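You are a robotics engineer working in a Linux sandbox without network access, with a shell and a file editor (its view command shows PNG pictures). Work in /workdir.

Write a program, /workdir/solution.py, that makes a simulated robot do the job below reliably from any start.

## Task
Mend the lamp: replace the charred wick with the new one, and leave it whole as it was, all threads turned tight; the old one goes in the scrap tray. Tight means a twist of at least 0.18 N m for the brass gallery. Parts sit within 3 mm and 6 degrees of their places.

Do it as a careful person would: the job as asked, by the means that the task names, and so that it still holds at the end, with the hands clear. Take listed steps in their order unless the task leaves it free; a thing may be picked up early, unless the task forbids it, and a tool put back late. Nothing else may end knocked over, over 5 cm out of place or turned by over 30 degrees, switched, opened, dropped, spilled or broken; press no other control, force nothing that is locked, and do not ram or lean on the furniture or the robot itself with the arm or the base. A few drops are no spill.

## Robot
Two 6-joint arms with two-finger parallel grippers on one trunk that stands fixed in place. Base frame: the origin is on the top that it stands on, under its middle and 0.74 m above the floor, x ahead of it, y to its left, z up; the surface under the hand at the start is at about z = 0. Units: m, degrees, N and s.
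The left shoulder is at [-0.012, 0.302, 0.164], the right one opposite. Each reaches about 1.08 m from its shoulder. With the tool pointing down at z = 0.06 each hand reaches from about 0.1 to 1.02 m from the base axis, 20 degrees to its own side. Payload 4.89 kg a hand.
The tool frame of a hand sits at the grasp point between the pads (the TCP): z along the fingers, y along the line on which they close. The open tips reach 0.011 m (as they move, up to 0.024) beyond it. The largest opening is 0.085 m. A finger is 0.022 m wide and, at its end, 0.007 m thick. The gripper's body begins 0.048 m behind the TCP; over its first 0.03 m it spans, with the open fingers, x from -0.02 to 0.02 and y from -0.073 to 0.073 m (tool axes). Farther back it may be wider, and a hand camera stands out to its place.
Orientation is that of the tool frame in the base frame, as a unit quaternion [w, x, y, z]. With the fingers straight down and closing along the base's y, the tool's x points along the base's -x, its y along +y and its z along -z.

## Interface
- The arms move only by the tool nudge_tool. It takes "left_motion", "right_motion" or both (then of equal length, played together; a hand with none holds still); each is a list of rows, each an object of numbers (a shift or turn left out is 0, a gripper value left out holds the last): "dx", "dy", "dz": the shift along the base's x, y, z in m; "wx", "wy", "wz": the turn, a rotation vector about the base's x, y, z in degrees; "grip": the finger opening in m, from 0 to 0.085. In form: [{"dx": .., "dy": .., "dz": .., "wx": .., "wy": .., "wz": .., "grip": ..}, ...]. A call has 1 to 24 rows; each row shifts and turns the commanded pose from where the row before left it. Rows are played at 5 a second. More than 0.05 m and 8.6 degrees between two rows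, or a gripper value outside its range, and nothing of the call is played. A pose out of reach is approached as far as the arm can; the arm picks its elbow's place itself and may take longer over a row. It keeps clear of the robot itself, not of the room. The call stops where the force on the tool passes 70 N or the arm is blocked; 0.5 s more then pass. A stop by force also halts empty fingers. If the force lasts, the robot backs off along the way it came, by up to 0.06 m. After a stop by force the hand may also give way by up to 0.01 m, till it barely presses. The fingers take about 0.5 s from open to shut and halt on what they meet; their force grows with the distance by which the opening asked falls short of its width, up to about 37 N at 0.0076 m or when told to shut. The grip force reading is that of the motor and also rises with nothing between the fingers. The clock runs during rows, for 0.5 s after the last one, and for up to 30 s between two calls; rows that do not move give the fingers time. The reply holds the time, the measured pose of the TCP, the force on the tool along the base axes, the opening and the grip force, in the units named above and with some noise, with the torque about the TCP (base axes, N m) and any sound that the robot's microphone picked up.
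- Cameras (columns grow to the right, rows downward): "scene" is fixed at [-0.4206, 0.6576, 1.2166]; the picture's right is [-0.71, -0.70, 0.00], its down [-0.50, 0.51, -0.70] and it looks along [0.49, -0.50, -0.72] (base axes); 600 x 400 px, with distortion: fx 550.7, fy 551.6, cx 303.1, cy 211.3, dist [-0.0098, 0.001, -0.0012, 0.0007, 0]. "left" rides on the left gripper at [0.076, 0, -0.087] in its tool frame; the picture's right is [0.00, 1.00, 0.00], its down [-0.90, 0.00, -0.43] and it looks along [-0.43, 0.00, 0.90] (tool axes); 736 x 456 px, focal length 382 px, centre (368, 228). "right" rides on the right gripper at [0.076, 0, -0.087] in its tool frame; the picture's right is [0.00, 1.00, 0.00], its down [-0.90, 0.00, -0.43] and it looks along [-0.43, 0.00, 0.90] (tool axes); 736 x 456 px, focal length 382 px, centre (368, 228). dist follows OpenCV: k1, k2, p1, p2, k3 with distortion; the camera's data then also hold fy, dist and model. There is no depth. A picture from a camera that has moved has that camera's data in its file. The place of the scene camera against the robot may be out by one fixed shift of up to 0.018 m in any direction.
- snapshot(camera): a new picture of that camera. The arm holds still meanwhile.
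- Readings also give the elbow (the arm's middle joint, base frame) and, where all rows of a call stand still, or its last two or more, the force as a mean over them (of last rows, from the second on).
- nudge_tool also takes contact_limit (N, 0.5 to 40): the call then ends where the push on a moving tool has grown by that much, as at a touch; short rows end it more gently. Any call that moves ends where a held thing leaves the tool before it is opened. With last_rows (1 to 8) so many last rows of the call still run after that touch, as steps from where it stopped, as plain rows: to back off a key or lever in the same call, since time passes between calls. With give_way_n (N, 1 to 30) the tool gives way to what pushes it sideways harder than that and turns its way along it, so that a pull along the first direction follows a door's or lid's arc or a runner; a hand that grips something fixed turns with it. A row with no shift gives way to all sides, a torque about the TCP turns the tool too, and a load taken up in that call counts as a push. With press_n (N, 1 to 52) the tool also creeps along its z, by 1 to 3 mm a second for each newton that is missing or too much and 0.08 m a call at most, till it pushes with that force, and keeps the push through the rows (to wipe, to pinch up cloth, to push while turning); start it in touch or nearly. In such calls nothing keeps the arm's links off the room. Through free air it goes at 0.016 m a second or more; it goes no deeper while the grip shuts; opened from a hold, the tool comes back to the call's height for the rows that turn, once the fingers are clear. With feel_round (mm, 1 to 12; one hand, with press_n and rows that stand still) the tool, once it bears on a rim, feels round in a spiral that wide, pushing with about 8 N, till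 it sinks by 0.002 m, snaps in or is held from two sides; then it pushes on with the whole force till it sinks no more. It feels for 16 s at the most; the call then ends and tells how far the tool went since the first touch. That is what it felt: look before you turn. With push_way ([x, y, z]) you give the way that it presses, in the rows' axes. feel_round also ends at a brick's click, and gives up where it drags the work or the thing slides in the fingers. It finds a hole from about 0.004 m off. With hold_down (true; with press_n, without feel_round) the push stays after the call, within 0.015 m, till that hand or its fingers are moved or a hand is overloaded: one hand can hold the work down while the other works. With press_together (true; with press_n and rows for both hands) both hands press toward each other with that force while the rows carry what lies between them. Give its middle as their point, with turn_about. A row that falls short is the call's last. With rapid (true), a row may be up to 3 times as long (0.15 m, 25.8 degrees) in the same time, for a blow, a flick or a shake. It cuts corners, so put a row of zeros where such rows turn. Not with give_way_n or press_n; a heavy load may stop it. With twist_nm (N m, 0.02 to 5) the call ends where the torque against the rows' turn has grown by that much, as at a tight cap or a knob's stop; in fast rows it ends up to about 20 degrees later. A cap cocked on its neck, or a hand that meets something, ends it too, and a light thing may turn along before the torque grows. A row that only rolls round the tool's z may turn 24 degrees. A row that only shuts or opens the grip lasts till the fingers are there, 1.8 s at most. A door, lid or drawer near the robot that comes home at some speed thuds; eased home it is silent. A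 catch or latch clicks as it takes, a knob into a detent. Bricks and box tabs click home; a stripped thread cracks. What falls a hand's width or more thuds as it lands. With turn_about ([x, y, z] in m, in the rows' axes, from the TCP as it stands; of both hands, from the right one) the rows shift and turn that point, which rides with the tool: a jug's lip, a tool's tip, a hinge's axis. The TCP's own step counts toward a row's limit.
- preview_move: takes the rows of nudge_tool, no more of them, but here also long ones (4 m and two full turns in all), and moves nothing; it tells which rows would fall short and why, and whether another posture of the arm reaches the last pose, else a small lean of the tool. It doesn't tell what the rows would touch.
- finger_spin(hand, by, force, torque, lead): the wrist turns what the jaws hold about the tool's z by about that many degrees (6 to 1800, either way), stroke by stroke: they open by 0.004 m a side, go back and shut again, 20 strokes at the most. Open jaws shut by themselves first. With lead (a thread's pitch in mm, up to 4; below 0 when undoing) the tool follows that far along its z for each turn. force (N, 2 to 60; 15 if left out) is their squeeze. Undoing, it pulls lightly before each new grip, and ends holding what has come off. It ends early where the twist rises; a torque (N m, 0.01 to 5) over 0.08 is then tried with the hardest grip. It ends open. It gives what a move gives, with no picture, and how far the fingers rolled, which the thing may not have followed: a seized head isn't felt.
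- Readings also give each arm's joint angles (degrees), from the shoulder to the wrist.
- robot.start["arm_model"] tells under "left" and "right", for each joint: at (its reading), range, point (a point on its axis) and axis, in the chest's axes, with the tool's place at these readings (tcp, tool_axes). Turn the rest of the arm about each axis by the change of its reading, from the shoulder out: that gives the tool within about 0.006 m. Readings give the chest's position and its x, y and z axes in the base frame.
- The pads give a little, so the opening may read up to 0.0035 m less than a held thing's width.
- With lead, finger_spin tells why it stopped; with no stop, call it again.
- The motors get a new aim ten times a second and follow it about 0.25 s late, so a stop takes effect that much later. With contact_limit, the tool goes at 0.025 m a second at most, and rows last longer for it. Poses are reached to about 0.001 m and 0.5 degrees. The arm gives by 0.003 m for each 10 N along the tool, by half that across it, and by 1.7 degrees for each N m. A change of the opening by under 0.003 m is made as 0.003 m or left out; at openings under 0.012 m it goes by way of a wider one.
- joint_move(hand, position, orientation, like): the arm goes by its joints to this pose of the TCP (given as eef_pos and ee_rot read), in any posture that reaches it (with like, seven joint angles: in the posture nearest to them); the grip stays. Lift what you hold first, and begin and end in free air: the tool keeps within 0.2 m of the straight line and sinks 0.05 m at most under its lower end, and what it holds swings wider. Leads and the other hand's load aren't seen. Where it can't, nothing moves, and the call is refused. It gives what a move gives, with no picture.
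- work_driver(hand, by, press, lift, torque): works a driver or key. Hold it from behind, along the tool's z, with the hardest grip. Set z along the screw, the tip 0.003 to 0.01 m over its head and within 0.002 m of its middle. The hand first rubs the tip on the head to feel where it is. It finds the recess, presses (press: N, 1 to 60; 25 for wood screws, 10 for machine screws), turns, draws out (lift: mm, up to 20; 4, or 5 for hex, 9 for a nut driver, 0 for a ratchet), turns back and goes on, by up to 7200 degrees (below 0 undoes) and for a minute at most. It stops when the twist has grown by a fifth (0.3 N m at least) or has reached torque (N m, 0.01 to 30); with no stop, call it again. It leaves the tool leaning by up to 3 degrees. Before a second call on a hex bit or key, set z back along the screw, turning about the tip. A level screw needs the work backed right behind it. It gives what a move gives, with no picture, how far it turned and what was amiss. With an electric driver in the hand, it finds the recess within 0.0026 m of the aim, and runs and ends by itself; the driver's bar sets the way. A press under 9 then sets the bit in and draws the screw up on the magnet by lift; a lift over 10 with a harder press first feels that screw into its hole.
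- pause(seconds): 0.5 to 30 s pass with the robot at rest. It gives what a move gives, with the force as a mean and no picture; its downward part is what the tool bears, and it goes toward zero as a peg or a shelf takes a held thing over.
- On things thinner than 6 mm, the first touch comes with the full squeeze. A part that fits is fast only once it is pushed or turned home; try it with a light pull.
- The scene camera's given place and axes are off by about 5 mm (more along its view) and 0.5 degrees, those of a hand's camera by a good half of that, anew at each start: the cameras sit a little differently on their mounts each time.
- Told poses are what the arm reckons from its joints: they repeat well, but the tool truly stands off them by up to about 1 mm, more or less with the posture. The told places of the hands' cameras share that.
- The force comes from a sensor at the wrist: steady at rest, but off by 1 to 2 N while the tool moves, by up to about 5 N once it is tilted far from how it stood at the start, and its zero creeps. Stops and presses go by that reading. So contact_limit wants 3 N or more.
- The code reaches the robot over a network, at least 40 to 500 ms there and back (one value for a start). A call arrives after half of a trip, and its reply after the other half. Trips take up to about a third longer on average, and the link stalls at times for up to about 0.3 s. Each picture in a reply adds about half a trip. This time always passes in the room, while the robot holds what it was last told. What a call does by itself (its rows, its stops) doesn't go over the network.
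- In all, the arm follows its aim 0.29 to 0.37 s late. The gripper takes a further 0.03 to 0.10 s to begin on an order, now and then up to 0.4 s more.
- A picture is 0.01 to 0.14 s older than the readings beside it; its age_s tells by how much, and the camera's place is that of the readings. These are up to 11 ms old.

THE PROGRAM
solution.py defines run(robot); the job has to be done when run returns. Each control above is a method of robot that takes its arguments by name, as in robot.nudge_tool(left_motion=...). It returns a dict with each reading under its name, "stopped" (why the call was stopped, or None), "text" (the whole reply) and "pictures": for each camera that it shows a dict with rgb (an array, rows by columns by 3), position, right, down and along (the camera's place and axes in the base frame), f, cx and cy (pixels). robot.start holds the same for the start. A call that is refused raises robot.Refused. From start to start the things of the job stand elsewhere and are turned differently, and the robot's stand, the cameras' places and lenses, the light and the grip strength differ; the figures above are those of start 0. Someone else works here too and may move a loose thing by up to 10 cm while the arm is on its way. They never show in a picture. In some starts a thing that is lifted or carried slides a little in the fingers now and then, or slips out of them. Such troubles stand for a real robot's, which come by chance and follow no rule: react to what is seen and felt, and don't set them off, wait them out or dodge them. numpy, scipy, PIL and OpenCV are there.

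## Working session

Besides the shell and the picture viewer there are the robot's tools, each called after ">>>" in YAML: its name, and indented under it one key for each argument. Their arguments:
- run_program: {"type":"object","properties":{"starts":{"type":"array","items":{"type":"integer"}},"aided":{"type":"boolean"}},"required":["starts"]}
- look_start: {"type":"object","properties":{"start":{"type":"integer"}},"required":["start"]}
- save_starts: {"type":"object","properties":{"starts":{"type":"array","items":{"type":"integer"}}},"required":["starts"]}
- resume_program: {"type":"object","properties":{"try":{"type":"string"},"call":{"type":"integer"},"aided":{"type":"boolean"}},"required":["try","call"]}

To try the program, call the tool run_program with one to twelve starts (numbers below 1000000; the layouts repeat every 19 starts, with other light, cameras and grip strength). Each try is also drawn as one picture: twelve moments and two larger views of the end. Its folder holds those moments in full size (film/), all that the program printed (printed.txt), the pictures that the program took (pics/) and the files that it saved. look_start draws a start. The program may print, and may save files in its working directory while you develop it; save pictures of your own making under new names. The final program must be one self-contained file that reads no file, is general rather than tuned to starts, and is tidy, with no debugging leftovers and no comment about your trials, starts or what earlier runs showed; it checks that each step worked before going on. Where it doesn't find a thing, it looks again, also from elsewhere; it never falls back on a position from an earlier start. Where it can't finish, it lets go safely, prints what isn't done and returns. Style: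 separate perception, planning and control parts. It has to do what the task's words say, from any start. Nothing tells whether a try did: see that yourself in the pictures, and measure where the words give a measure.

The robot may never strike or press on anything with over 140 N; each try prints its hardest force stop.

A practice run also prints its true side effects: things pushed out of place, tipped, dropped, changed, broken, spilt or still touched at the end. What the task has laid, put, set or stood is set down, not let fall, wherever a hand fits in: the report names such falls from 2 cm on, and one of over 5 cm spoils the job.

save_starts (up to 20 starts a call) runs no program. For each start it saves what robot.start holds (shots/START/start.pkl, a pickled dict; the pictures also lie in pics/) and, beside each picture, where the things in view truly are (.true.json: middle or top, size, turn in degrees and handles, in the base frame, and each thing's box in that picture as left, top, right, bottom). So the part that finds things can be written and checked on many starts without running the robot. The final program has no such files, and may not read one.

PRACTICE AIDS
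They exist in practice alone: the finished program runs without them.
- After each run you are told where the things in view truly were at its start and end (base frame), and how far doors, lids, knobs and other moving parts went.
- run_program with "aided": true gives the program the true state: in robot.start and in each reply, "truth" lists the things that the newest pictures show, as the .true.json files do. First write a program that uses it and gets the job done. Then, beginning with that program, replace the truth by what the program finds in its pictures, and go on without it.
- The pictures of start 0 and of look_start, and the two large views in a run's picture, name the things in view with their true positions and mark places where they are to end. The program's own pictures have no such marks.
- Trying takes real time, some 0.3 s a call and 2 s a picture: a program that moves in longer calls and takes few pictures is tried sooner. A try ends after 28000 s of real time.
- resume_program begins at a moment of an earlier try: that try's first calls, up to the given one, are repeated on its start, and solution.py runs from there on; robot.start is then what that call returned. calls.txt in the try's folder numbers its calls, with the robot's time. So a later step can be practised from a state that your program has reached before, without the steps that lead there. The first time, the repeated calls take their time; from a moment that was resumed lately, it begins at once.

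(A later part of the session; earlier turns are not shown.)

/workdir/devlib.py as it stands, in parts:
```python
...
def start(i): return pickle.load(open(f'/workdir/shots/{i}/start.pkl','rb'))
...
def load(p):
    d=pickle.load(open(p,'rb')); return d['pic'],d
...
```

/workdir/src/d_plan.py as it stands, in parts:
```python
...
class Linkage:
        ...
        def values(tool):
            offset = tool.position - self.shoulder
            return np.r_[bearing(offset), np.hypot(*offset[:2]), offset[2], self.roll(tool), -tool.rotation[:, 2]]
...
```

```bash
cd /workdir; sed -n 1,34p runs/021_start75/printed.txt | cut -c1-330; tail -12 runs/021_start75/printed.txt | cut -c1-250; python - <<'E'
import pickle
s,log=pickle.load(open('runs/021_start75/log.pkl','rb'))
for i in (30,31,32): 
    print(log[i][0],log[i][2]['text'][:900] if log[i][0]=='preview_move' else '')
    if log[i][0]=='preview_move': print([[round(v,3) for v in r.values()] for r in log[i][1]['right_motion']])
E
```

```text
>> survey
   #1 t=4 n=14 d=[ -23.8 -359.2   67.4  -90. ] -> [ 360.2 -299.7  420.2] F [0.1, 0.1, 0.3] Tz 0.0 op 0.0851 0.0  
   #10 t=24 n=24 d=[-30.    99.9    0.   179.94] -> [ 329.8 -200.1  420. ] F [0.2, -0.3, -0.5] Tz -0.03 op 0.0851 0.0  
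   #12 t=27 n=8 d=[-110.    220.1     0.      0.03] -> [220.2  20.3 420.3] F [-0.2, 0.1, 0.3] Tz -0.03 op 0.0851 0.0  
  lamp False None None
  lamp True [152.35  99.38  -0.04] [0.69, 0.16]
  tray True Rectangle(middle=array([ 0.24, -0.18,  0.  ]), yaw=60, size=(0.13, 0.1))
  found new wick True (array([143.03, 224.82,  -0.  ]), array([0., 0., 1.]))
>> calibrate
   #15 preview every row is in reach
  chose [152.35  99.38 360.  ] roll 60 lean 0 rest [0.42 0.5  0.5 ]
   #16 t=32 n=11 d=[-67.7   79.3  -60.1   35.18] -> [151.9  99.6 359.7] F [0.1, -0.1, 0.1] Tz -0.02 op 0.0851 0.1  
  lamp True [147.11 100.03  -0.11] [0.57]
   #18 t=36 n=13 d=[ -5.1    0.6  -69.9   90.59] -> [147.4 100.2 290.4] F [0.0, 0.2, 0.3] Tz 0.01 op 0.0851 0.0  
   #20 t=38 n=8 d=[ -0.1    0.    69.9  -49.99] -> [147.2  99.8 360. ] F [0.2, -0.2, -0.3] Tz -0.02 op 0.0851 0.1  
   #22 t=41 n=8 d=[  0.     0.   -70.   -49.99] -> [147.3 100.4 289.5] F [0.4, -0.1, 0.5] Tz 0.01 op 0.0851 0.0  
   #24 t=43 n=8 d=[  0.    -0.1   70.1  -49.99] -> [146.8  99.3 359.8] F [-0.1, -0.1, -0.2] Tz -0.03 op 0.0851 0.0  
   #26 t=45 n=8 d=[  0.     0.2  -70.   -49.98] -> [147.4 100.4 289.9] F [0.4, 0.1, 0.1] Tz 0.0 op 0.0851 0.0  
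   #28 t=48 n=8 d=[  0.    -0.1   70.1  -50.04] -> [147.1  99.7 359.8] F [0.2, -0.3, -0.3] Tz -0.05 op 0.0851 0.0  
   #30 t=50 n=8 d=[  0.     0.1  -70.   -50.05] -> [147.4  99.9 290.4] F [0.0, 0.0, 0.1] Tz -0.03 op 0.0851 0.1  
  calib 0.60
>> take shade
   #32 t=54 n=1 d=[0 0 0 0] 0.085-> [147.5  99.9 290.4] F [-0.1, -0.2, 0.1] Tz -0.03 op 0.0851 0.0  
   #33 preview right hand would fall short: row 2, 3, 4, 5, 6, 7, 8, 9, 10, 11, 12, 13, 14, 15, 16, 17, 18, 19, 20 (row 2: the arm would meet the other arm; short by
   #34 preview right hand would fall short: row 2, 3, 4, 5, 6, 7, 8, 9, 10, 11, 12, 13, 14, 15, 16, 17, 18 (row 2: the arm would meet the other arm; short by 0.021 m
   #35 preview right hand would fall short: row 1, 2, 3, 4, 5, 6, 7, 8, 9, 10, 11, 12, 13, 14 (row 1: the arm would meet the other arm; short by 0.021 m and 0.0 degr
   #36 preview right hand would fall short: row 2, 3, 4, 5, 6, 7, 8, 9, 10, 11, 12, 13, 14, 15, 16 (row 2: the arm would meet the other arm; short by 0.021 m and 0.0
   #37 preview right hand would fall short: row 2, 3, 4, 5, 6, 7, 8, 9, 10, 11, 12, 13, 14, 15, 16 (row 2: the arm would meet the other arm; short by 0.06 m and 0.0 
   #38 preview right hand would fall short: row 2, 3, 4, 5, 6, 7, 8, 9, 10, 11, 12, 13, 14 (row 2: the arm would meet the other arm; short by 0.021 m and 0.0 degrees
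   #39 preview right hand would fall short: row 2, 3, 4, 5, 6, 7, 8, 9, 10, 11, 12 (row 2: the arm would meet the other arm; short by 0.06 m and 0.0 degrees; another
   #40 preview right hand would fall short: row 2, 3, 4, 5, 6, 7, 8, 9, 10, 11, 12, 13, 14, 15, 16, 17, 18, 19 (row 2: the arm would meet the other arm; short by 0.0
   #41 preview right hand would fall short: row 2, 3, 4, 5, 6, 7, 8, 9, 10, 11, 12, 13, 14, 15, 16, 17 (row 2: the arm would meet the other arm; short by 0.073 m and
   #42 preview right hand would fall short: row 2, 3, 4, 5, 6, 7, 8, 9, 10, 11, 12, 13, 14 (row 2: the arm would meet the other arm; short by 0.116 m and 0.0 degrees
   #43 preview right hand would fall short: row 2, 3, 4, 5, 6, 7, 8, 9, 10, 11, 12, 13, 14, 15 (row 2: the arm would meet the other arm; short by 0.073 m and 0.0 deg
Stopped: there were too many setbacks with the shade.
>> back_off
   #288 t=98 n=1 d=[0 0 0 0] 0.085-> [147.8  99.9 387.4] F [0.4, 0.2, -0.6] Tz -0.04 op 0.0851 0.1  
   #289 t=99 n=13 d=[ 0.1 -0.2 60.   0. ] {'contact_limit': 8.0}-> [147.8  99.9 387.4] F [0.5, 0.1, -0.7] Tz -0.04 op 0.0851 0.1  [('right hand out of reach, approached as far as the arm can', 'row 1 (row 1: the arm would meet the other arm; short by
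   #290 t=104 n=24 d=[ 182.   -318.4     0.    157.29] -> [ 329.2 -218.6  387.7] F [0.4, 0.7, 0.2] Tz -0.04 op 0.0851 0.1  
   #291 t=107 n=9 d=[   0.     0.  -350.1    0. ] -> [ 328.8 -218.5   38. ] F [-0.1, 0.4, 0.4] Tz 0.02 op 0.0851 0.1  
TROUBLE the right hand did not get where it was sent
While clearing up: the right hand did not get where it was sent.
Not done: take off the shade; take off the chimney; take off the thimble; take off the gallery; put the charred wick in the scrap tray; fit the new wick; fit the gallery; fit the thimble; fit the chimney; fit the shade.
mount [-2.55 -0.62  0.04 -0.27 -0.02  0.  ] cpu 12
                                                                                                                                                                                                                                                          
EVENTS 0 TROUBLES ['#50 the hand cannot get there', '#71 the hand cannot get there', '#92 the hand cannot get there', '#131 the hand cannot get there', '#170 the hand cannot get there', '#209 the hand cannot get there', '#248 the hand cannot get ther
snapshot 
nudge_tool 
preview_move right hand would fall short: row 2, 3, 4, 5, 6, 7, 8, 9, 10, 11, 12, 13, 14, 15, 16, 17, 18, 19, 20 (row 2: the arm would meet the other arm; short by 0.021 m and 0.0 degrees; another posture of the arm reaches the last pose)
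[[0.0, 0.0, 0.039, 0.0, 0.0, 0.0], [0.0, 0.0, 0.078, 0.0, 0.0, 0.0], [0.0, 0.0, 0.078, 0.0, 0.0, 0.0], [0.0, 0.0, 0.039, 0.0, 0.0, 0.0], [0.0, 0.0, 0.0, 0.01, -0.016, 15.533], [0.0, 0.0, 0.0, 0.009, -0.015, 15.533], [0.0, 0.0, 0.0, 0.008, -0.014, 15.533], [0.0, 0.0, 0.0, 0.007, -0.013, 15.533], [0.0, 0.0, 0.0, 0.006, -0.012, 15.533], [0.0, 0.0, 0.0, 0.005, -0.011, 15.533], [0.0, 0.0, 0.0, 0.004, -0.01, 15.533], [0.0, 0.0, 0.0, 0.003, -0.009, 15.533], [0.0, 0.0, 0.0, 0.002, -0.008, 15.533], [0.0, 0.0, 0.0, 0.001, -0.007, 15.533], [0.0, 0.0, 0.0, -0.0, -0.007, 15.533], [0.0, 0.0, 0.0, -0.001, -0.006, 15.533], [0.0, 0.0, 0.0, -0.002, -0.005, 15.533], [0.0, 0.0, 0.0, -0.002, -0.002, 7.767], [0.0, 0.0, -0.09, 0.0, 0.0, 0.0], [0.0, 0.0, -0.15, 0.0, 0.0, 0.0]]
```

```bash
cd /workdir; for s in 62 67 69 72 73; do echo == $s; grep '^EVENT ' runs/021_start$s/printed.txt | cut -c1-220; done; grep -n -A8 '>> take new wick' runs/021_start62/printed.txt | head -12 | cut -c1-260;  grep -B12 -m1 'did not come to stand' runs/021_start69/printed.txt | cut -c1-250
```

```text
== 62
EVENT #118 t=254 SLIDE brass gallery [ 0.31  0.06 15.6 ] -> [ 0.34 -0.14 18.6 ] tilt 0 at [ 0.43 -0.36  0.14]
== 67
EVENT #243 t=449 MOVE perforated thimble [0.249, 0.166, 0.015] -> [0.206, 0.092, 0.016] tilt 63 yaw -89.0->-68.0 tcp [0.25 0.17 0.09]
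EVENT #244 t=452 MOVE perforated thimble [0.206, 0.092, 0.016] -> [0.198, 0.078, 0.012] tilt 106 yaw -68.0->-4.0 tcp [0.25 0.17 0.04]
== 69
EVENT #47 t=88 SLIDE green shade [-0.02  0.69 50.  ] -> [ 0.92  0.21 52.6 ] tilt 0 at [ 0.36 -0.07  0.11]
== 72
EVENT #185 t=375 SLIDE new wick [ 8.05 -0.41 24.94] -> [ 6.29  0.44 24.15] tilt 65 at [0.29 0.15 0.2 ]
EVENT #186 t=380 SLIDE new wick [ 6.29  0.44 24.15] -> [ 7.67 -0.2  23.71] tilt 0 at [0.33 0.11 0.14]
== 73
EVENT #63 t=136 SLIDE glass chimney [ 1.61  0.6  71.3 ] -> [-12.27   0.13  69.9 ] tilt 16 at [ 0.4  -0.12  0.21]
EVENT #65 t=139 SLIDE glass chimney [-12.27   0.13  69.9 ] -> [-12.6   -0.09  69.9 ] tilt 0 at [ 0.4  -0.12  0.16]
EVENT #193 t=401 SLIDE brass gallery [ 1.35  0.29 15.4 ] -> [ 1.44  0.5  19.6 ] tilt 0 at [0.15 0.05 0.13]
EVENT #255 t=538 SLIDE brass gallery [-2.34  1.01 15.59] -> [-1.32  0.14 14.09] tilt 0 at [0.15 0.05 0.12]
EVENT #300 t=620 SLIDE glass chimney [ 2.31 -0.4  47.1 ] -> [ 1.51 -0.38 50.4 ] tilt 0 at [0.15 0.05 0.28]
EVENT #326 t=666 SLIDE green shade [ 1.38 -0.08 48.71] -> [ 1.69 -0.01 51.6 ] tilt 0 at [0.15 0.05 0.36]
166:>> take new wick
167-   #147 preview right hand would fall short: row 11, 12, 13 (row 11: the arm would meet the other arm; short by 0.058 m and 8.0 degrees; no clear posture reaches the 
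168-   #148 preview right hand would fall short: row 12, 13, 14 (row 12: the arm would meet the other arm; short by 0.058 m and 9.0 degrees; no clear posture reaches the 
169-   #149 preview right hand would fall short: row 10, 11, 12 (row 10: the arm would meet the other arm; short by 0.059 m and 6.0 degrees; no clear posture reaches the 
170-   #150 preview right hand would fall short: row 13, 14, 15 (row 13: the arm would meet the other arm; short by 0.055 m and 9.0 degrees; no clear posture reaches the 
171-   #151 preview right hand would fall short: row 10, 11, 12 (row 10: the arm would meet the other arm; short by 0.055 m and 5.0 degrees; no clear posture reaches the 
172-   #152 preview right hand would fall short: row 14, 15, 16 (row 14: the arm would meet the other arm; short by 0.044 m and 8.0 degrees; no clear posture reaches the 
173-   #153 preview right hand would fall short: row 15, 16, 17 (row 15: the arm would meet the other arm; short by 0.032 m and 7.0 degrees; no clear posture reaches the 
174-   #154 preview right hand would fall short: row 16, 17, 18 (row 16: the arm would meet the other arm; short by 0.029 m and 7.0 degrees; no clear posture reaches the 
--
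212:>> take new wick
213-   #189 preview right hand would fall short: row 11, 12, 13 (row 11: the arm would meet the other arm; short by 0.061 m and 8.0 degrees; no clear posture reaches the 
   #152 preview right hand would fall short: row 10 (row 10: the arm would meet the robot's body; short by 0.071 m and 0.0 degrees; no clear posture reaches the last 
   #153 preview right hand would fall short: row 10 (row 10: the arm would meet the robot's body; short by 0.022 m and 0.0 degrees; no clear posture reaches the last 
   #154 preview right hand would fall short: row 17 (row 17: the arm would meet the robot's body; short by 0.021 m and 0.0 degrees; no clear posture reaches the last 
   #155 preview right hand would fall short: row 17 (row 17: the arm would meet the robot's body; short by 0.025 m and 0.0 degrees; no clear posture reaches the last 
   #156 preview right hand would fall short: row 13 (row 13: the arm would meet the robot's body; short by 0.089 m and 0.0 degrees; no clear posture reaches the last 
   #157 preview right hand would fall short: row 12 (row 12: the arm would meet the robot's body; short by 0.021 m and 0.0 degrees; no clear posture reaches the last 
   #158 preview every row is in reach
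  chose [  94.53 -191.9    46.24] roll 44 lean 0 rest [0.42 0.5  0.5 ]
   #159 t=266 n=11 d=[  14.4    33.1  -123.7   -11.02] -> [  94.4 -192.4  146.8] F [-1.1, 0.4, 0.5] Tz 0.01 op 0.0239 30.5  
  held [-0.78  0.   44.04] [-0.    0.02] q 0.82
   #161 t=267 n=5 d=[ -0.2   -0.3  -78.3   -0.03] -> [  94.5 -192.3   68.2] F [-0.8, -0.2, -0.3] Tz 0.01 op 0.0239 29.8  
   #162 t=271 n=15 d=[  0.   0. -28.   0.] {'contact_limit': 3.0}-> [  94.8 -192.3   48.8] F [-1.0, -0.3, 0.5] Tz 0.01 op 0.0239 29.9  
TROUBLE the charred wick did not come to stand
```

```bash
cd /workdir; f=runs/021_start73/printed.txt; sed -n '/>> take chimney/,/>> take thimble/p' $f | head -26 | cut -c1-200; echo ....; sed -n '/>> fit new wick/,/>> screw_tight/p' $f | grep -v 'preview\|chose' | cut -c1-215 | head -70
```

```text
>> take chimney
   #52 t=112 n=1 d=[0 0 0 0] 0.085-> [459.8  59.6 152.6] F [1.1, -0.5, -0.9] Tz -0.01 op 0.0852 0.2  
   #53 preview every row is in reach
  chose [149.8  51.  285. ] roll 60 lean 0 rest [0.42 0.5  0.5 ]
   #54 t=117 n=17 d=[-310.2    -9.1   132.     77.94] -> [149.6  50.6 285.3] F [0.8, -0.4, 0.3] Tz -0.01 op 0.0852 0.1  
  lamp True [149.99  51.22  -0.11] [0.78, 0.29]
  top chimney (array([ 0.24, -0.31,  0.24]), '0.1')
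   #56 t=120 n=1 d=[0 0 0 0] 0.058499999999999996-> [149.7  50.7 285.3] F [0.8, -0.1, 0.3] Tz 0.0 op 0.0584 0.1  
   #57 t=121 n=2 d=[  0.2   0.3 -10.1   0. ] -> [150.   50.7 274.7] F [0.8, -0.2, 0.7] Tz 0.02 op 0.0584 0.1  
   #58 t=124 n=11 d=[  0.   0. -50.   0.] {'contact_limit': 5.0}-> [149.9  51.  225. ] F [1.3, -0.6, 0.3] Tz 0.02 op 0.0584 0.0  
   #59 t=126 n=1 d=[0 0 0 0] 0.028499999999999998-> [149.9  51.  225.2] F [1.2, -0.3, 1.3] Tz 0.01 op 0.0387 22.6  
   #60 t=128 n=9 d=[ 0.   0.  42.2  0. ] {'contact_limit': 4.7}-> [150.7  50.8 267.3] F [0.8, -0.1, -0.9] Tz -0.01 op 0.0384 21.3  
   #61 t=130 n=3 d=[ 0.  0. 16.  0.] -> [150.6  51.1 283.3] F [0.2, -0.9, -1.1] Tz 0.01 op 0.0384 21.3  
>> park chimney
   #62 preview every row is in reach
  chose [ 399.88 -120.07  115.2 ] roll 6 lean 0 rest [0.42 0.5  0.5 ]
EVENT #63 t=136 SLIDE glass chimney [ 1.61  0.6  71.3 ] -> [-12.27   0.13  69.9 ] tilt 16 at [ 0.4  -0.12  0.21]
   #63 t=136 n=19 d=[ 249.9  -171.2   -67.9   -92.92] -> [ 399.9 -120.4  214.8] F [0.7, -0.4, -1.0] Tz 0.01 op 0.0384 21.3  
  held [-31.5    0.91 135.25] [15.26 -0.38] q 0.57
EVENT #65 t=139 SLIDE glass chimney [-12.27   0.13  69.9 ] -> [-12.6   -0.09  69.9 ] tilt 0 at [ 0.4  -0.12  0.16]
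   #65 t=139 n=4 d=[  5.     3.   -56.4   -0.01] -> [ 404.6 -117.2  158.7] F [0.3, -0.8, -0.5] Tz 0.0 op 0.0384 21.8  
   #66 t=142 n=15 d=[  0.   0. -28.   0.] {'contact_limit': 3.0}-> [ 404.9 -117.2  138.3] F [0.5, -1.0, 0.9] Tz 0.0 op 0.0384 21.8 stopped in row 13 (right hand): the force on the tool changed by as m
   #67 t=144 n=1 d=[0 0 0 0] 0.052399999999999995-> [ 404.9 -117.2  138.2] F [0.4, -1.0, 0.7] Tz 0.0 op 0.0528 0.1  
   #68 t=146 n=7 d=[13.9  8.4 57.8  0. ] -> [ 419.  -108.7  196. ] F [0.0, -1.2, -0.1] Tz -0.01 op 0.0528 0.1  
  inplace chimney True [ 399.21 -119.48   -0.2 ] [0. 0. 1.] [0.65, 0.4, 0.3]
>> take thimble
....
>> fit new wick
   #160 t=346 n=14 d=[-154.5    66.1    29.9   -57.04] -> [148.5  48.9 191.4] F [0.8, -0.7, 0.0] Tz 0.02 op 0.0241 20.6  
  held [-0.16 -0.13 41.43] [-0.04  0.35] q 0.76
  lamp True [148.45  48.64  -0.18] [0.84, 0.32]
   #162 t=348 n=2 d=[  0.   -0.2 -12.2   0. ] -> [148.7  48.5 179.1] F [1.1, -0.5, 0.1] Tz 0.01 op 0.0241 20.2  
   #163 t=350 n=20 d=[  0.    0.  -57.7   0. ] {'contact_limit': 3.5}-> [148.8  48.8 169.8] F [0.8, -0.7, 0.0] Tz 0.01 op 0.0241 20.7 stopped in row 6 (right hand): the force on the tool changed by as much as was as
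   #164 t=351 n=2 d=[0.  0.  5.6 0. ] {'contact_limit': 3.6}-> [148.7  48.6 175.4] F [1.0, -0.5, -0.7] Tz 0.0 op 0.0241 20.3  
   #165 t=353 n=3 d=[ 0.  0. 16.  0.] -> [148.9  48.8 191.8] F [0.5, -0.7, -0.5] Tz -0.02 op 0.0241 20.7  
  INSERT new wick False 65.4
   #167 t=355 n=2 d=[-0.2   0.1   0.    0.09] -> [148.8  48.6 191.7] F [1.0, -0.6, -0.5] Tz -0.01 op 0.0241 20.8  
  held [-0.43 -0.14 41.77] [0.02 0.56] q 0.80
  lamp True [148.48  48.67  -0.25] [0.84, 0.31]
   #169 t=357 n=2 d=[  0.1   0.1 -11.7   0. ] -> [148.9  48.8 179.8] F [0.8, -0.9, -0.4] Tz 0.0 op 0.0241 20.6  
   #170 t=362 n=20 d=[  0.   0. -58.   0.] {'contact_limit': 3.5}-> [149.1  48.8 126.5] F [0.9, -1.1, 0.8] Tz 0.02 op 0.0241 20.3 stopped in row 20 (right hand): the force on the tool changed by as much as was asked
  INSERT new wick True -0.3
   #171 t=363 n=1 d=[0 0 0 0] 0.0381-> [149.1  48.8 126.4] F [1.5, -0.6, 0.1] Tz 0.0 op 0.038 0.0  
   #172 t=366 n=7 d=[ 0.  0. 60.  0.] -> [148.7  48.5 186.4] F [1.1, -0.9, -0.7] Tz -0.01 op 0.038 0.1  
   #173 t=367 n=1 d=[0 0 0 0] 0.085-> [148.7  48.5 186.2] F [1.2, -0.5, -0.3] Tz -0.01 op 0.0848 0.1  
   #175 t=369 n=2 d=[-0.2  -0.1   0.5   0.08] -> [148.6  48.4 187.2] F [1.0, -0.8, -0.6] Tz -0.01 op 0.0848 0.0  
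  lamp True [148.69  48.62  -0.23] [0.85, 0.31]
  top new wick (array([0.2 , 0.29, 0.28]), '0.2')
>> take gallery
   #178 t=372 n=1 d=[0 0 0 0] 0.074-> [148.6  48.5 187.2] F [0.9, -0.8, -0.6] Tz -0.01 op 0.074 0.0  
   #179 t=375 n=10 d=[177.    71.9   -0.6  -17.95] -> [325.6 120.1 186.8] F [0.9, -0.6, -0.5] Tz 0.01 op 0.074 0.1  
  inplace gallery True [325.15 120.64  -0.65] [0. 0. 1.] [0.8, 0.39]
   #181 t=378 n=5 d=[ -0.4    0.2  -90.2   -0.04] -> [324.7 120.6  96.1] F [1.1, -0.3, 0.1] Tz 0.01 op 0.074 0.0  
  inplace gallery True [325.34 120.46  -0.8 ] [0. 0. 1.] [0.84, 0.33, 0.28]
   #183 t=380 n=1 d=[0 0 0 0] 0.074-> [324.7 120.7  96.3] F [0.9, -0.2, 0.0] Tz 0.02 op 0.074 0.0  
   #184 t=381 n=2 d=[  0.3   -0.2  -10.1   -0.04] -> [325.6 120.6  86.5] F [1.1, -0.8, -0.2] Tz 0.01 op 0.074 0.1  
   #185 t=384 n=11 d=[  0.   0. -50.   0.] {'contact_limit': 5.0}-> [325.2 120.8  36.5] F [1.2, -0.8, 0.4] Tz 0.0 op 0.074 0.0  
   #186 t=386 n=1 d=[0 0 0 0] 0.044-> [325.1 120.7  36.5] F [0.4, -1.2, 0.4] Tz 0.0 op 0.0536 20.9  
   #187 t=388 n=7 d=[ 0.  0. 30.  0.] -> [324.9 120.4  66.4] F [0.9, -0.6, -1.5] Tz 0.0 op 0.0536 21.5  
   #188 t=390 n=5 d=[ 0.    0.   90.   -0.05] -> [325.  120.5 156.3] F [1.1, -1.3, -1.8] Tz -0.01 op 0.0536 21.2  
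>> fit gallery
   #190 t=394 n=13 d=[-176.6   -71.8    31.1    17.92] -> [148.5  48.9 187.7] F [1.0, -0.8, -0.8] Tz 0.02 op 0.0536 21.6  
  held [ 0.31  0.03 37.83] [ 0.06 -0.01] q 0.86
  lamp True [148.53  48.54  -0.3 ] [0.82, 0.24]
   #192 t=397 n=2 d=[ -0.3   0.1 -11.6   0. ] -> [148.3  48.9 175.7] F [0.8, -0.9, -0.7] Tz 0.02 op 0.0536 21.3  
EVENT #193 t=401 SLIDE brass gallery [ 1.35  0.29 15.4 ] -> [ 1.44  0.5  19.6 ] tilt 0 at [0.15 0.05 0.13]
   #193 t=401 n=18 d=[  0.    0.  -51.9   0. ] {'contact_limit': 3.5}-> [148.6  48.5 132.6] F [0.9, -3.0, 0.0] Tz 0.02 op 0.0536 21.0 stopped in row 17 (right hand): the force on the tool changed by as much as was a
   #194 t=402 n=8 d=[ 0.   0.  39.2  0. ] {'contact_limit': 4.6}-> [148.1  48.8 133. ] F [-1.4, -2.5, -0.3] Tz 0.01 op 0.0536 21.2 stopped in row 2 (right hand): the force on the tool changed by as much as was asked
   #195 t=403 n=1 d=[ 0.  0. -1.  0.] {'contact_limit': 12.0}-> [148.2  48.8 132.9] F [-2.6, -3.0, 1.8] Tz 0.0 op 0.0536 21.1  
TROUBLE the gallery does not come off
Setback: the gallery does not come off.
>> back_off
   #196 t=405 n=1 d=[0 0 0 0] 0.06760000000000001-> [148.2  48.8 132.9] F [1.2, -1.1, -0.2] Tz 0.0 op 0.068 0.0  
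   #197 t=409 n=13 d=[ 0.3  0.1 60.   0. ] {'contact_limit': 8.0}-> [149.   48.9 192.2] F [1.2, -0.5, -0.5] Tz -0.01 op 0.068 0.0  
>> take gallery
   #198 t=410 n=1 d=[0 0 0 0] 0.085-> [149.   48.9 192. ] F [1.0, -0.6, -0.6] Tz -0.01 op 0.0852 0.0  
   #200 t=412 n=2 d=[ -0.1   -0.4  -10.     0.05] -> [148.7  48.6 181.1] F [0.9, -0.6, -0.1] Tz 0.0 op 0.0852 0.1  
  lamp True [147.84  48.25  -0.29] [0.7, 0.28]
  top gallery (array([0.22, 0.32, 5.72]), '0.1')
>> unscrew 
   #202 t=416 n=12 d=[   0.      0.      0.   -209.96] -> [148.7  48.8 181. ] F [1.2, -0.7, 0.2] Tz 0.01 op 0.0852 0.2  
   #203 t=418 n=1 d=[0 0 0 0] 0.074-> [148.6  48.8 181. ] F [1.2, -0.6, 0.3] Tz 0.01 op 0.074 0.2  
   #204 t=419 n=2 d=[-0.7  -0.3  -4.3   0.04] -> [147.5  49.  177.3] F [0.8, -0.7, 0.1] Tz 0.01 op 0.074 0.0  
   #205 t=422 n=11 d=[  0.   0. -50.   0.] {'contact_limit': 5.0}-> [147.5  48.1 127.1] F [1.2, -0.1, 0.6] Tz 0.01 op 0.074 0.1  
   #206 t=424 n=1 d=[0 0 0 0] 0.044-> [147.6  48.2 127.4] F [1.1, -0.2, 1.1] Tz 0.02 op 0.0536 19.8  
   #207 t=428 n=17 d=[ 0.  0.  0. 40.] {'press_n': 9.9}-> [147.6  48.3 127.4] F [-0.4, -2.8, 10.8] Tz -0.06 op 0.0536 20.0  
   #208 t=433 n=18 d=[  0.    0.    0.  260.1] {'press_n': 5.0}-> [148.2  48.4 127.3] F [0.2, -1.7, 5.9] Tz -0.02 op 0.0536 20.9  
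   #209 t=436 n=9 d=[ 0.   0.  44.4  0. ] {'contact_limit': 4.6}-> [148.   47.5 169.3] F [1.1, -0.5, -1.6] Tz 0.01 op 0.0536 20.1  
   #210 t=437 n=3 d=[ 0.  0. 16.  0.] -> [147.9  47.8 185.6] F [0.7, -0.8, -1.8] Tz 0.0 op 0.0536 20.4  
>> fit gallery
   #212 t=442 n=17 d=[  0.    -0.1    0.   -90.11] -> [147.9  48.3 185.6] F [0.9, -0.3, -0.5] Tz 0.01 op 0.0536 20.3  
   #213 t=444 n=2 d=[-0.1   0.    2.1  -0.24] -> [148.   48.6 187.6] F [0.4, -0.7, -0.6] Tz 0.01 op 0.0536 20.5  
  held [-0.81  0.09 36.67] [-0.02  0.03] q 0.86
  lamp True [147.68  48.33  -0.14] [0.81, 0.32]
   #215 t=446 n=2 d=[  0.4  -0.7 -13.   -0. ] -> [147.8  47.4 175. ] F [1.2, -0.4, -1.2] Tz 0.01 op 0.0536 20.2  
   #216 t=450 n=18 d=[  0.    0.  -52.3   0. ] {'contact_limit': 3.5}-> [147.8  47.1 127.3] F [0.9, -0.1, -2.5] Tz 0.01 op 0.0536 20.0 stopped in row 18 (right hand): the force on the tool changed by as much as was 
  INSERT gallery True 5.6
```

```bash
cd /workdir; f=runs/021_start67/printed.txt; grep -n '#23[6-9] \|#24[0-9] \|#25[0-3] \|found' $f | cut -c1-200 | tail -24; python - <<'E'
import pickle
s=pickle.load(open('shots/0/start.pkl','rb'))
for j in s['arm_model']['left'].items(): print(j)
E
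```

```text
8:  found new wick True (array([335.8 , 124.58,   0.02]), array([0., 0., 1.]))
272:   #236 preview every row is in reach
274:   #237 t=442 n=1 d=[0 0 0 0] 0.038-> [151.1  -0.2 182. ] F [0.2, -0.2, -0.1] Tz -0.03 op 0.0376 0.0  
275:   #238 t=444 n=10 d=[ 99.6  165.5    9.5    0.36] -> [250.2 165.  191.7] F [0.2, -0.6, 0.4] Tz -0.01 op 0.0376 0.0  
277:   #240 t=446 n=5 d=[ -0.3   -0.2  -90.    -0.02] -> [250.2 165.2 101.8] F [0.2, 0.2, 1.1] Tz -0.02 op 0.0376 0.0  
279:   #242 t=448 n=1 d=[0 0 0 0] 0.038-> [250.3 165.3 102. ] F [0.3, 0.1, 1.1] Tz -0.02 op 0.0376 0.0  
280:EVENT #243 t=449 MOVE perforated thimble [0.249, 0.166, 0.015] -> [0.206, 0.092, 0.016] tilt 63 yaw -89.0->-68.0 tcp [0.25 0.17 0.09]
281:   #243 t=449 n=2 d=[  0.3    0.   -10.    -0.02] -> [250.3 165.2  92.3] F [-0.4, 0.0, 1.0] Tz -0.02 op 0.0376 0.0  
282:EVENT #244 t=452 MOVE perforated thimble [0.206, 0.092, 0.016] -> [0.198, 0.078, 0.012] tilt 106 yaw -68.0->-4.0 tcp [0.25 0.17 0.04]
283:   #244 t=452 n=11 d=[  0.   0. -50.   0.] {'contact_limit': 5.0}-> [250.2 165.3  41.9] F [-0.3, -0.1, 0.9] Tz -0.01 op 0.0376 0.0  
284:   #245 t=453 n=1 d=[0 0 0 0] 0.0-> [250.2 165.3  41.9] F [0.0, -0.3, 0.9] Tz -0.01 op 0.0 31.7  
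288:   #246 t=454 n=1 d=[0 0 0 0] 0.014-> [250.2 165.3  41.9] F [-0.3, 0.0, 0.9] Tz -0.01 op 0.0139 0.0  
289:   #247 t=457 n=12 d=[-0.1  0.2 60.   0. ] {'contact_limit': 8.0}-> [250.  165.2 101.5] F [0.1, 0.0, 0.2] Tz -0.03 op 0.0139 0.0  
291:   #248 preview every row is in reach
293:   #249 t=459 n=1 d=[0 0 0 0] 0.038-> [250.  165.2 101.4] F [0.1, 0.0, 0.2] Tz -0.02 op 0.0379 0.1  
294:   #250 t=461 n=5 d=[ 0.1  -0.2  89.8  -0.02] -> [249.9 165.2 191.7] F [0.3, 0.2, 0.2] Tz -0.04 op 0.0379 0.1  
297:   #252 t=463 n=1 d=[0 0 0 0] 0.085-> [249.9 165.3 191.5] F [0.1, 0.3, 0.4] Tz -0.05 op 0.0852 0.1  
298:  found thimble True (array([191.72,  65.08,  15.98]), array([ 0.49,  0.83, -0.27]))
349:EVENTS 2 TROUBLES ['#245 the fingers did not shut on the thimble', '#253 the hand cannot get there', '#255 the hand cannot get there', '#257 the hand cannot get there', '#259 the hand cannot get t
('at', [31.56, 11.92, 0.0, 64.02, 75.93, 90.21, 31.51])
('range', [[-170.0, 170.0], [-95.0, 112.0], [0.0, 0.0], [2.0, 164.0], [-66.0, 273.0], [-170.0, 170.0], [-175.0, 175.0]])
('point', [[0.06, 0.42, 0.0], [-0.0122, 0.3024, 0.0], [-0.0122, 0.3024, 0.0], [0.1311, 0.3681, 0.4159], [0.4551, 0.1691, 0.5111], [0.3887, 0.0609, 0.5111], [0.474, 0.0089, 0.4111]])
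('axis', [[0.0, 0.0, -1.0], [0.5233, 0.8521, 0.0], [0.0, 0.0, 0.0], [0.5233, 0.8521, 0.0], [-0.5233, -0.8521, 0.0], [0.8521, -0.5233, -0.0002], [-0.0017, -0.0032, 1.0]])
('slides', [False, False, False, False, False, False, False])
('tcp', [0.4743, 0.0093, 0.2691])
('tool_axes', [[-1.0, 0.0007, -0.0017], [0.0007, 1.0, 0.0032], [0.0017, 0.0032, -1.0]])
```

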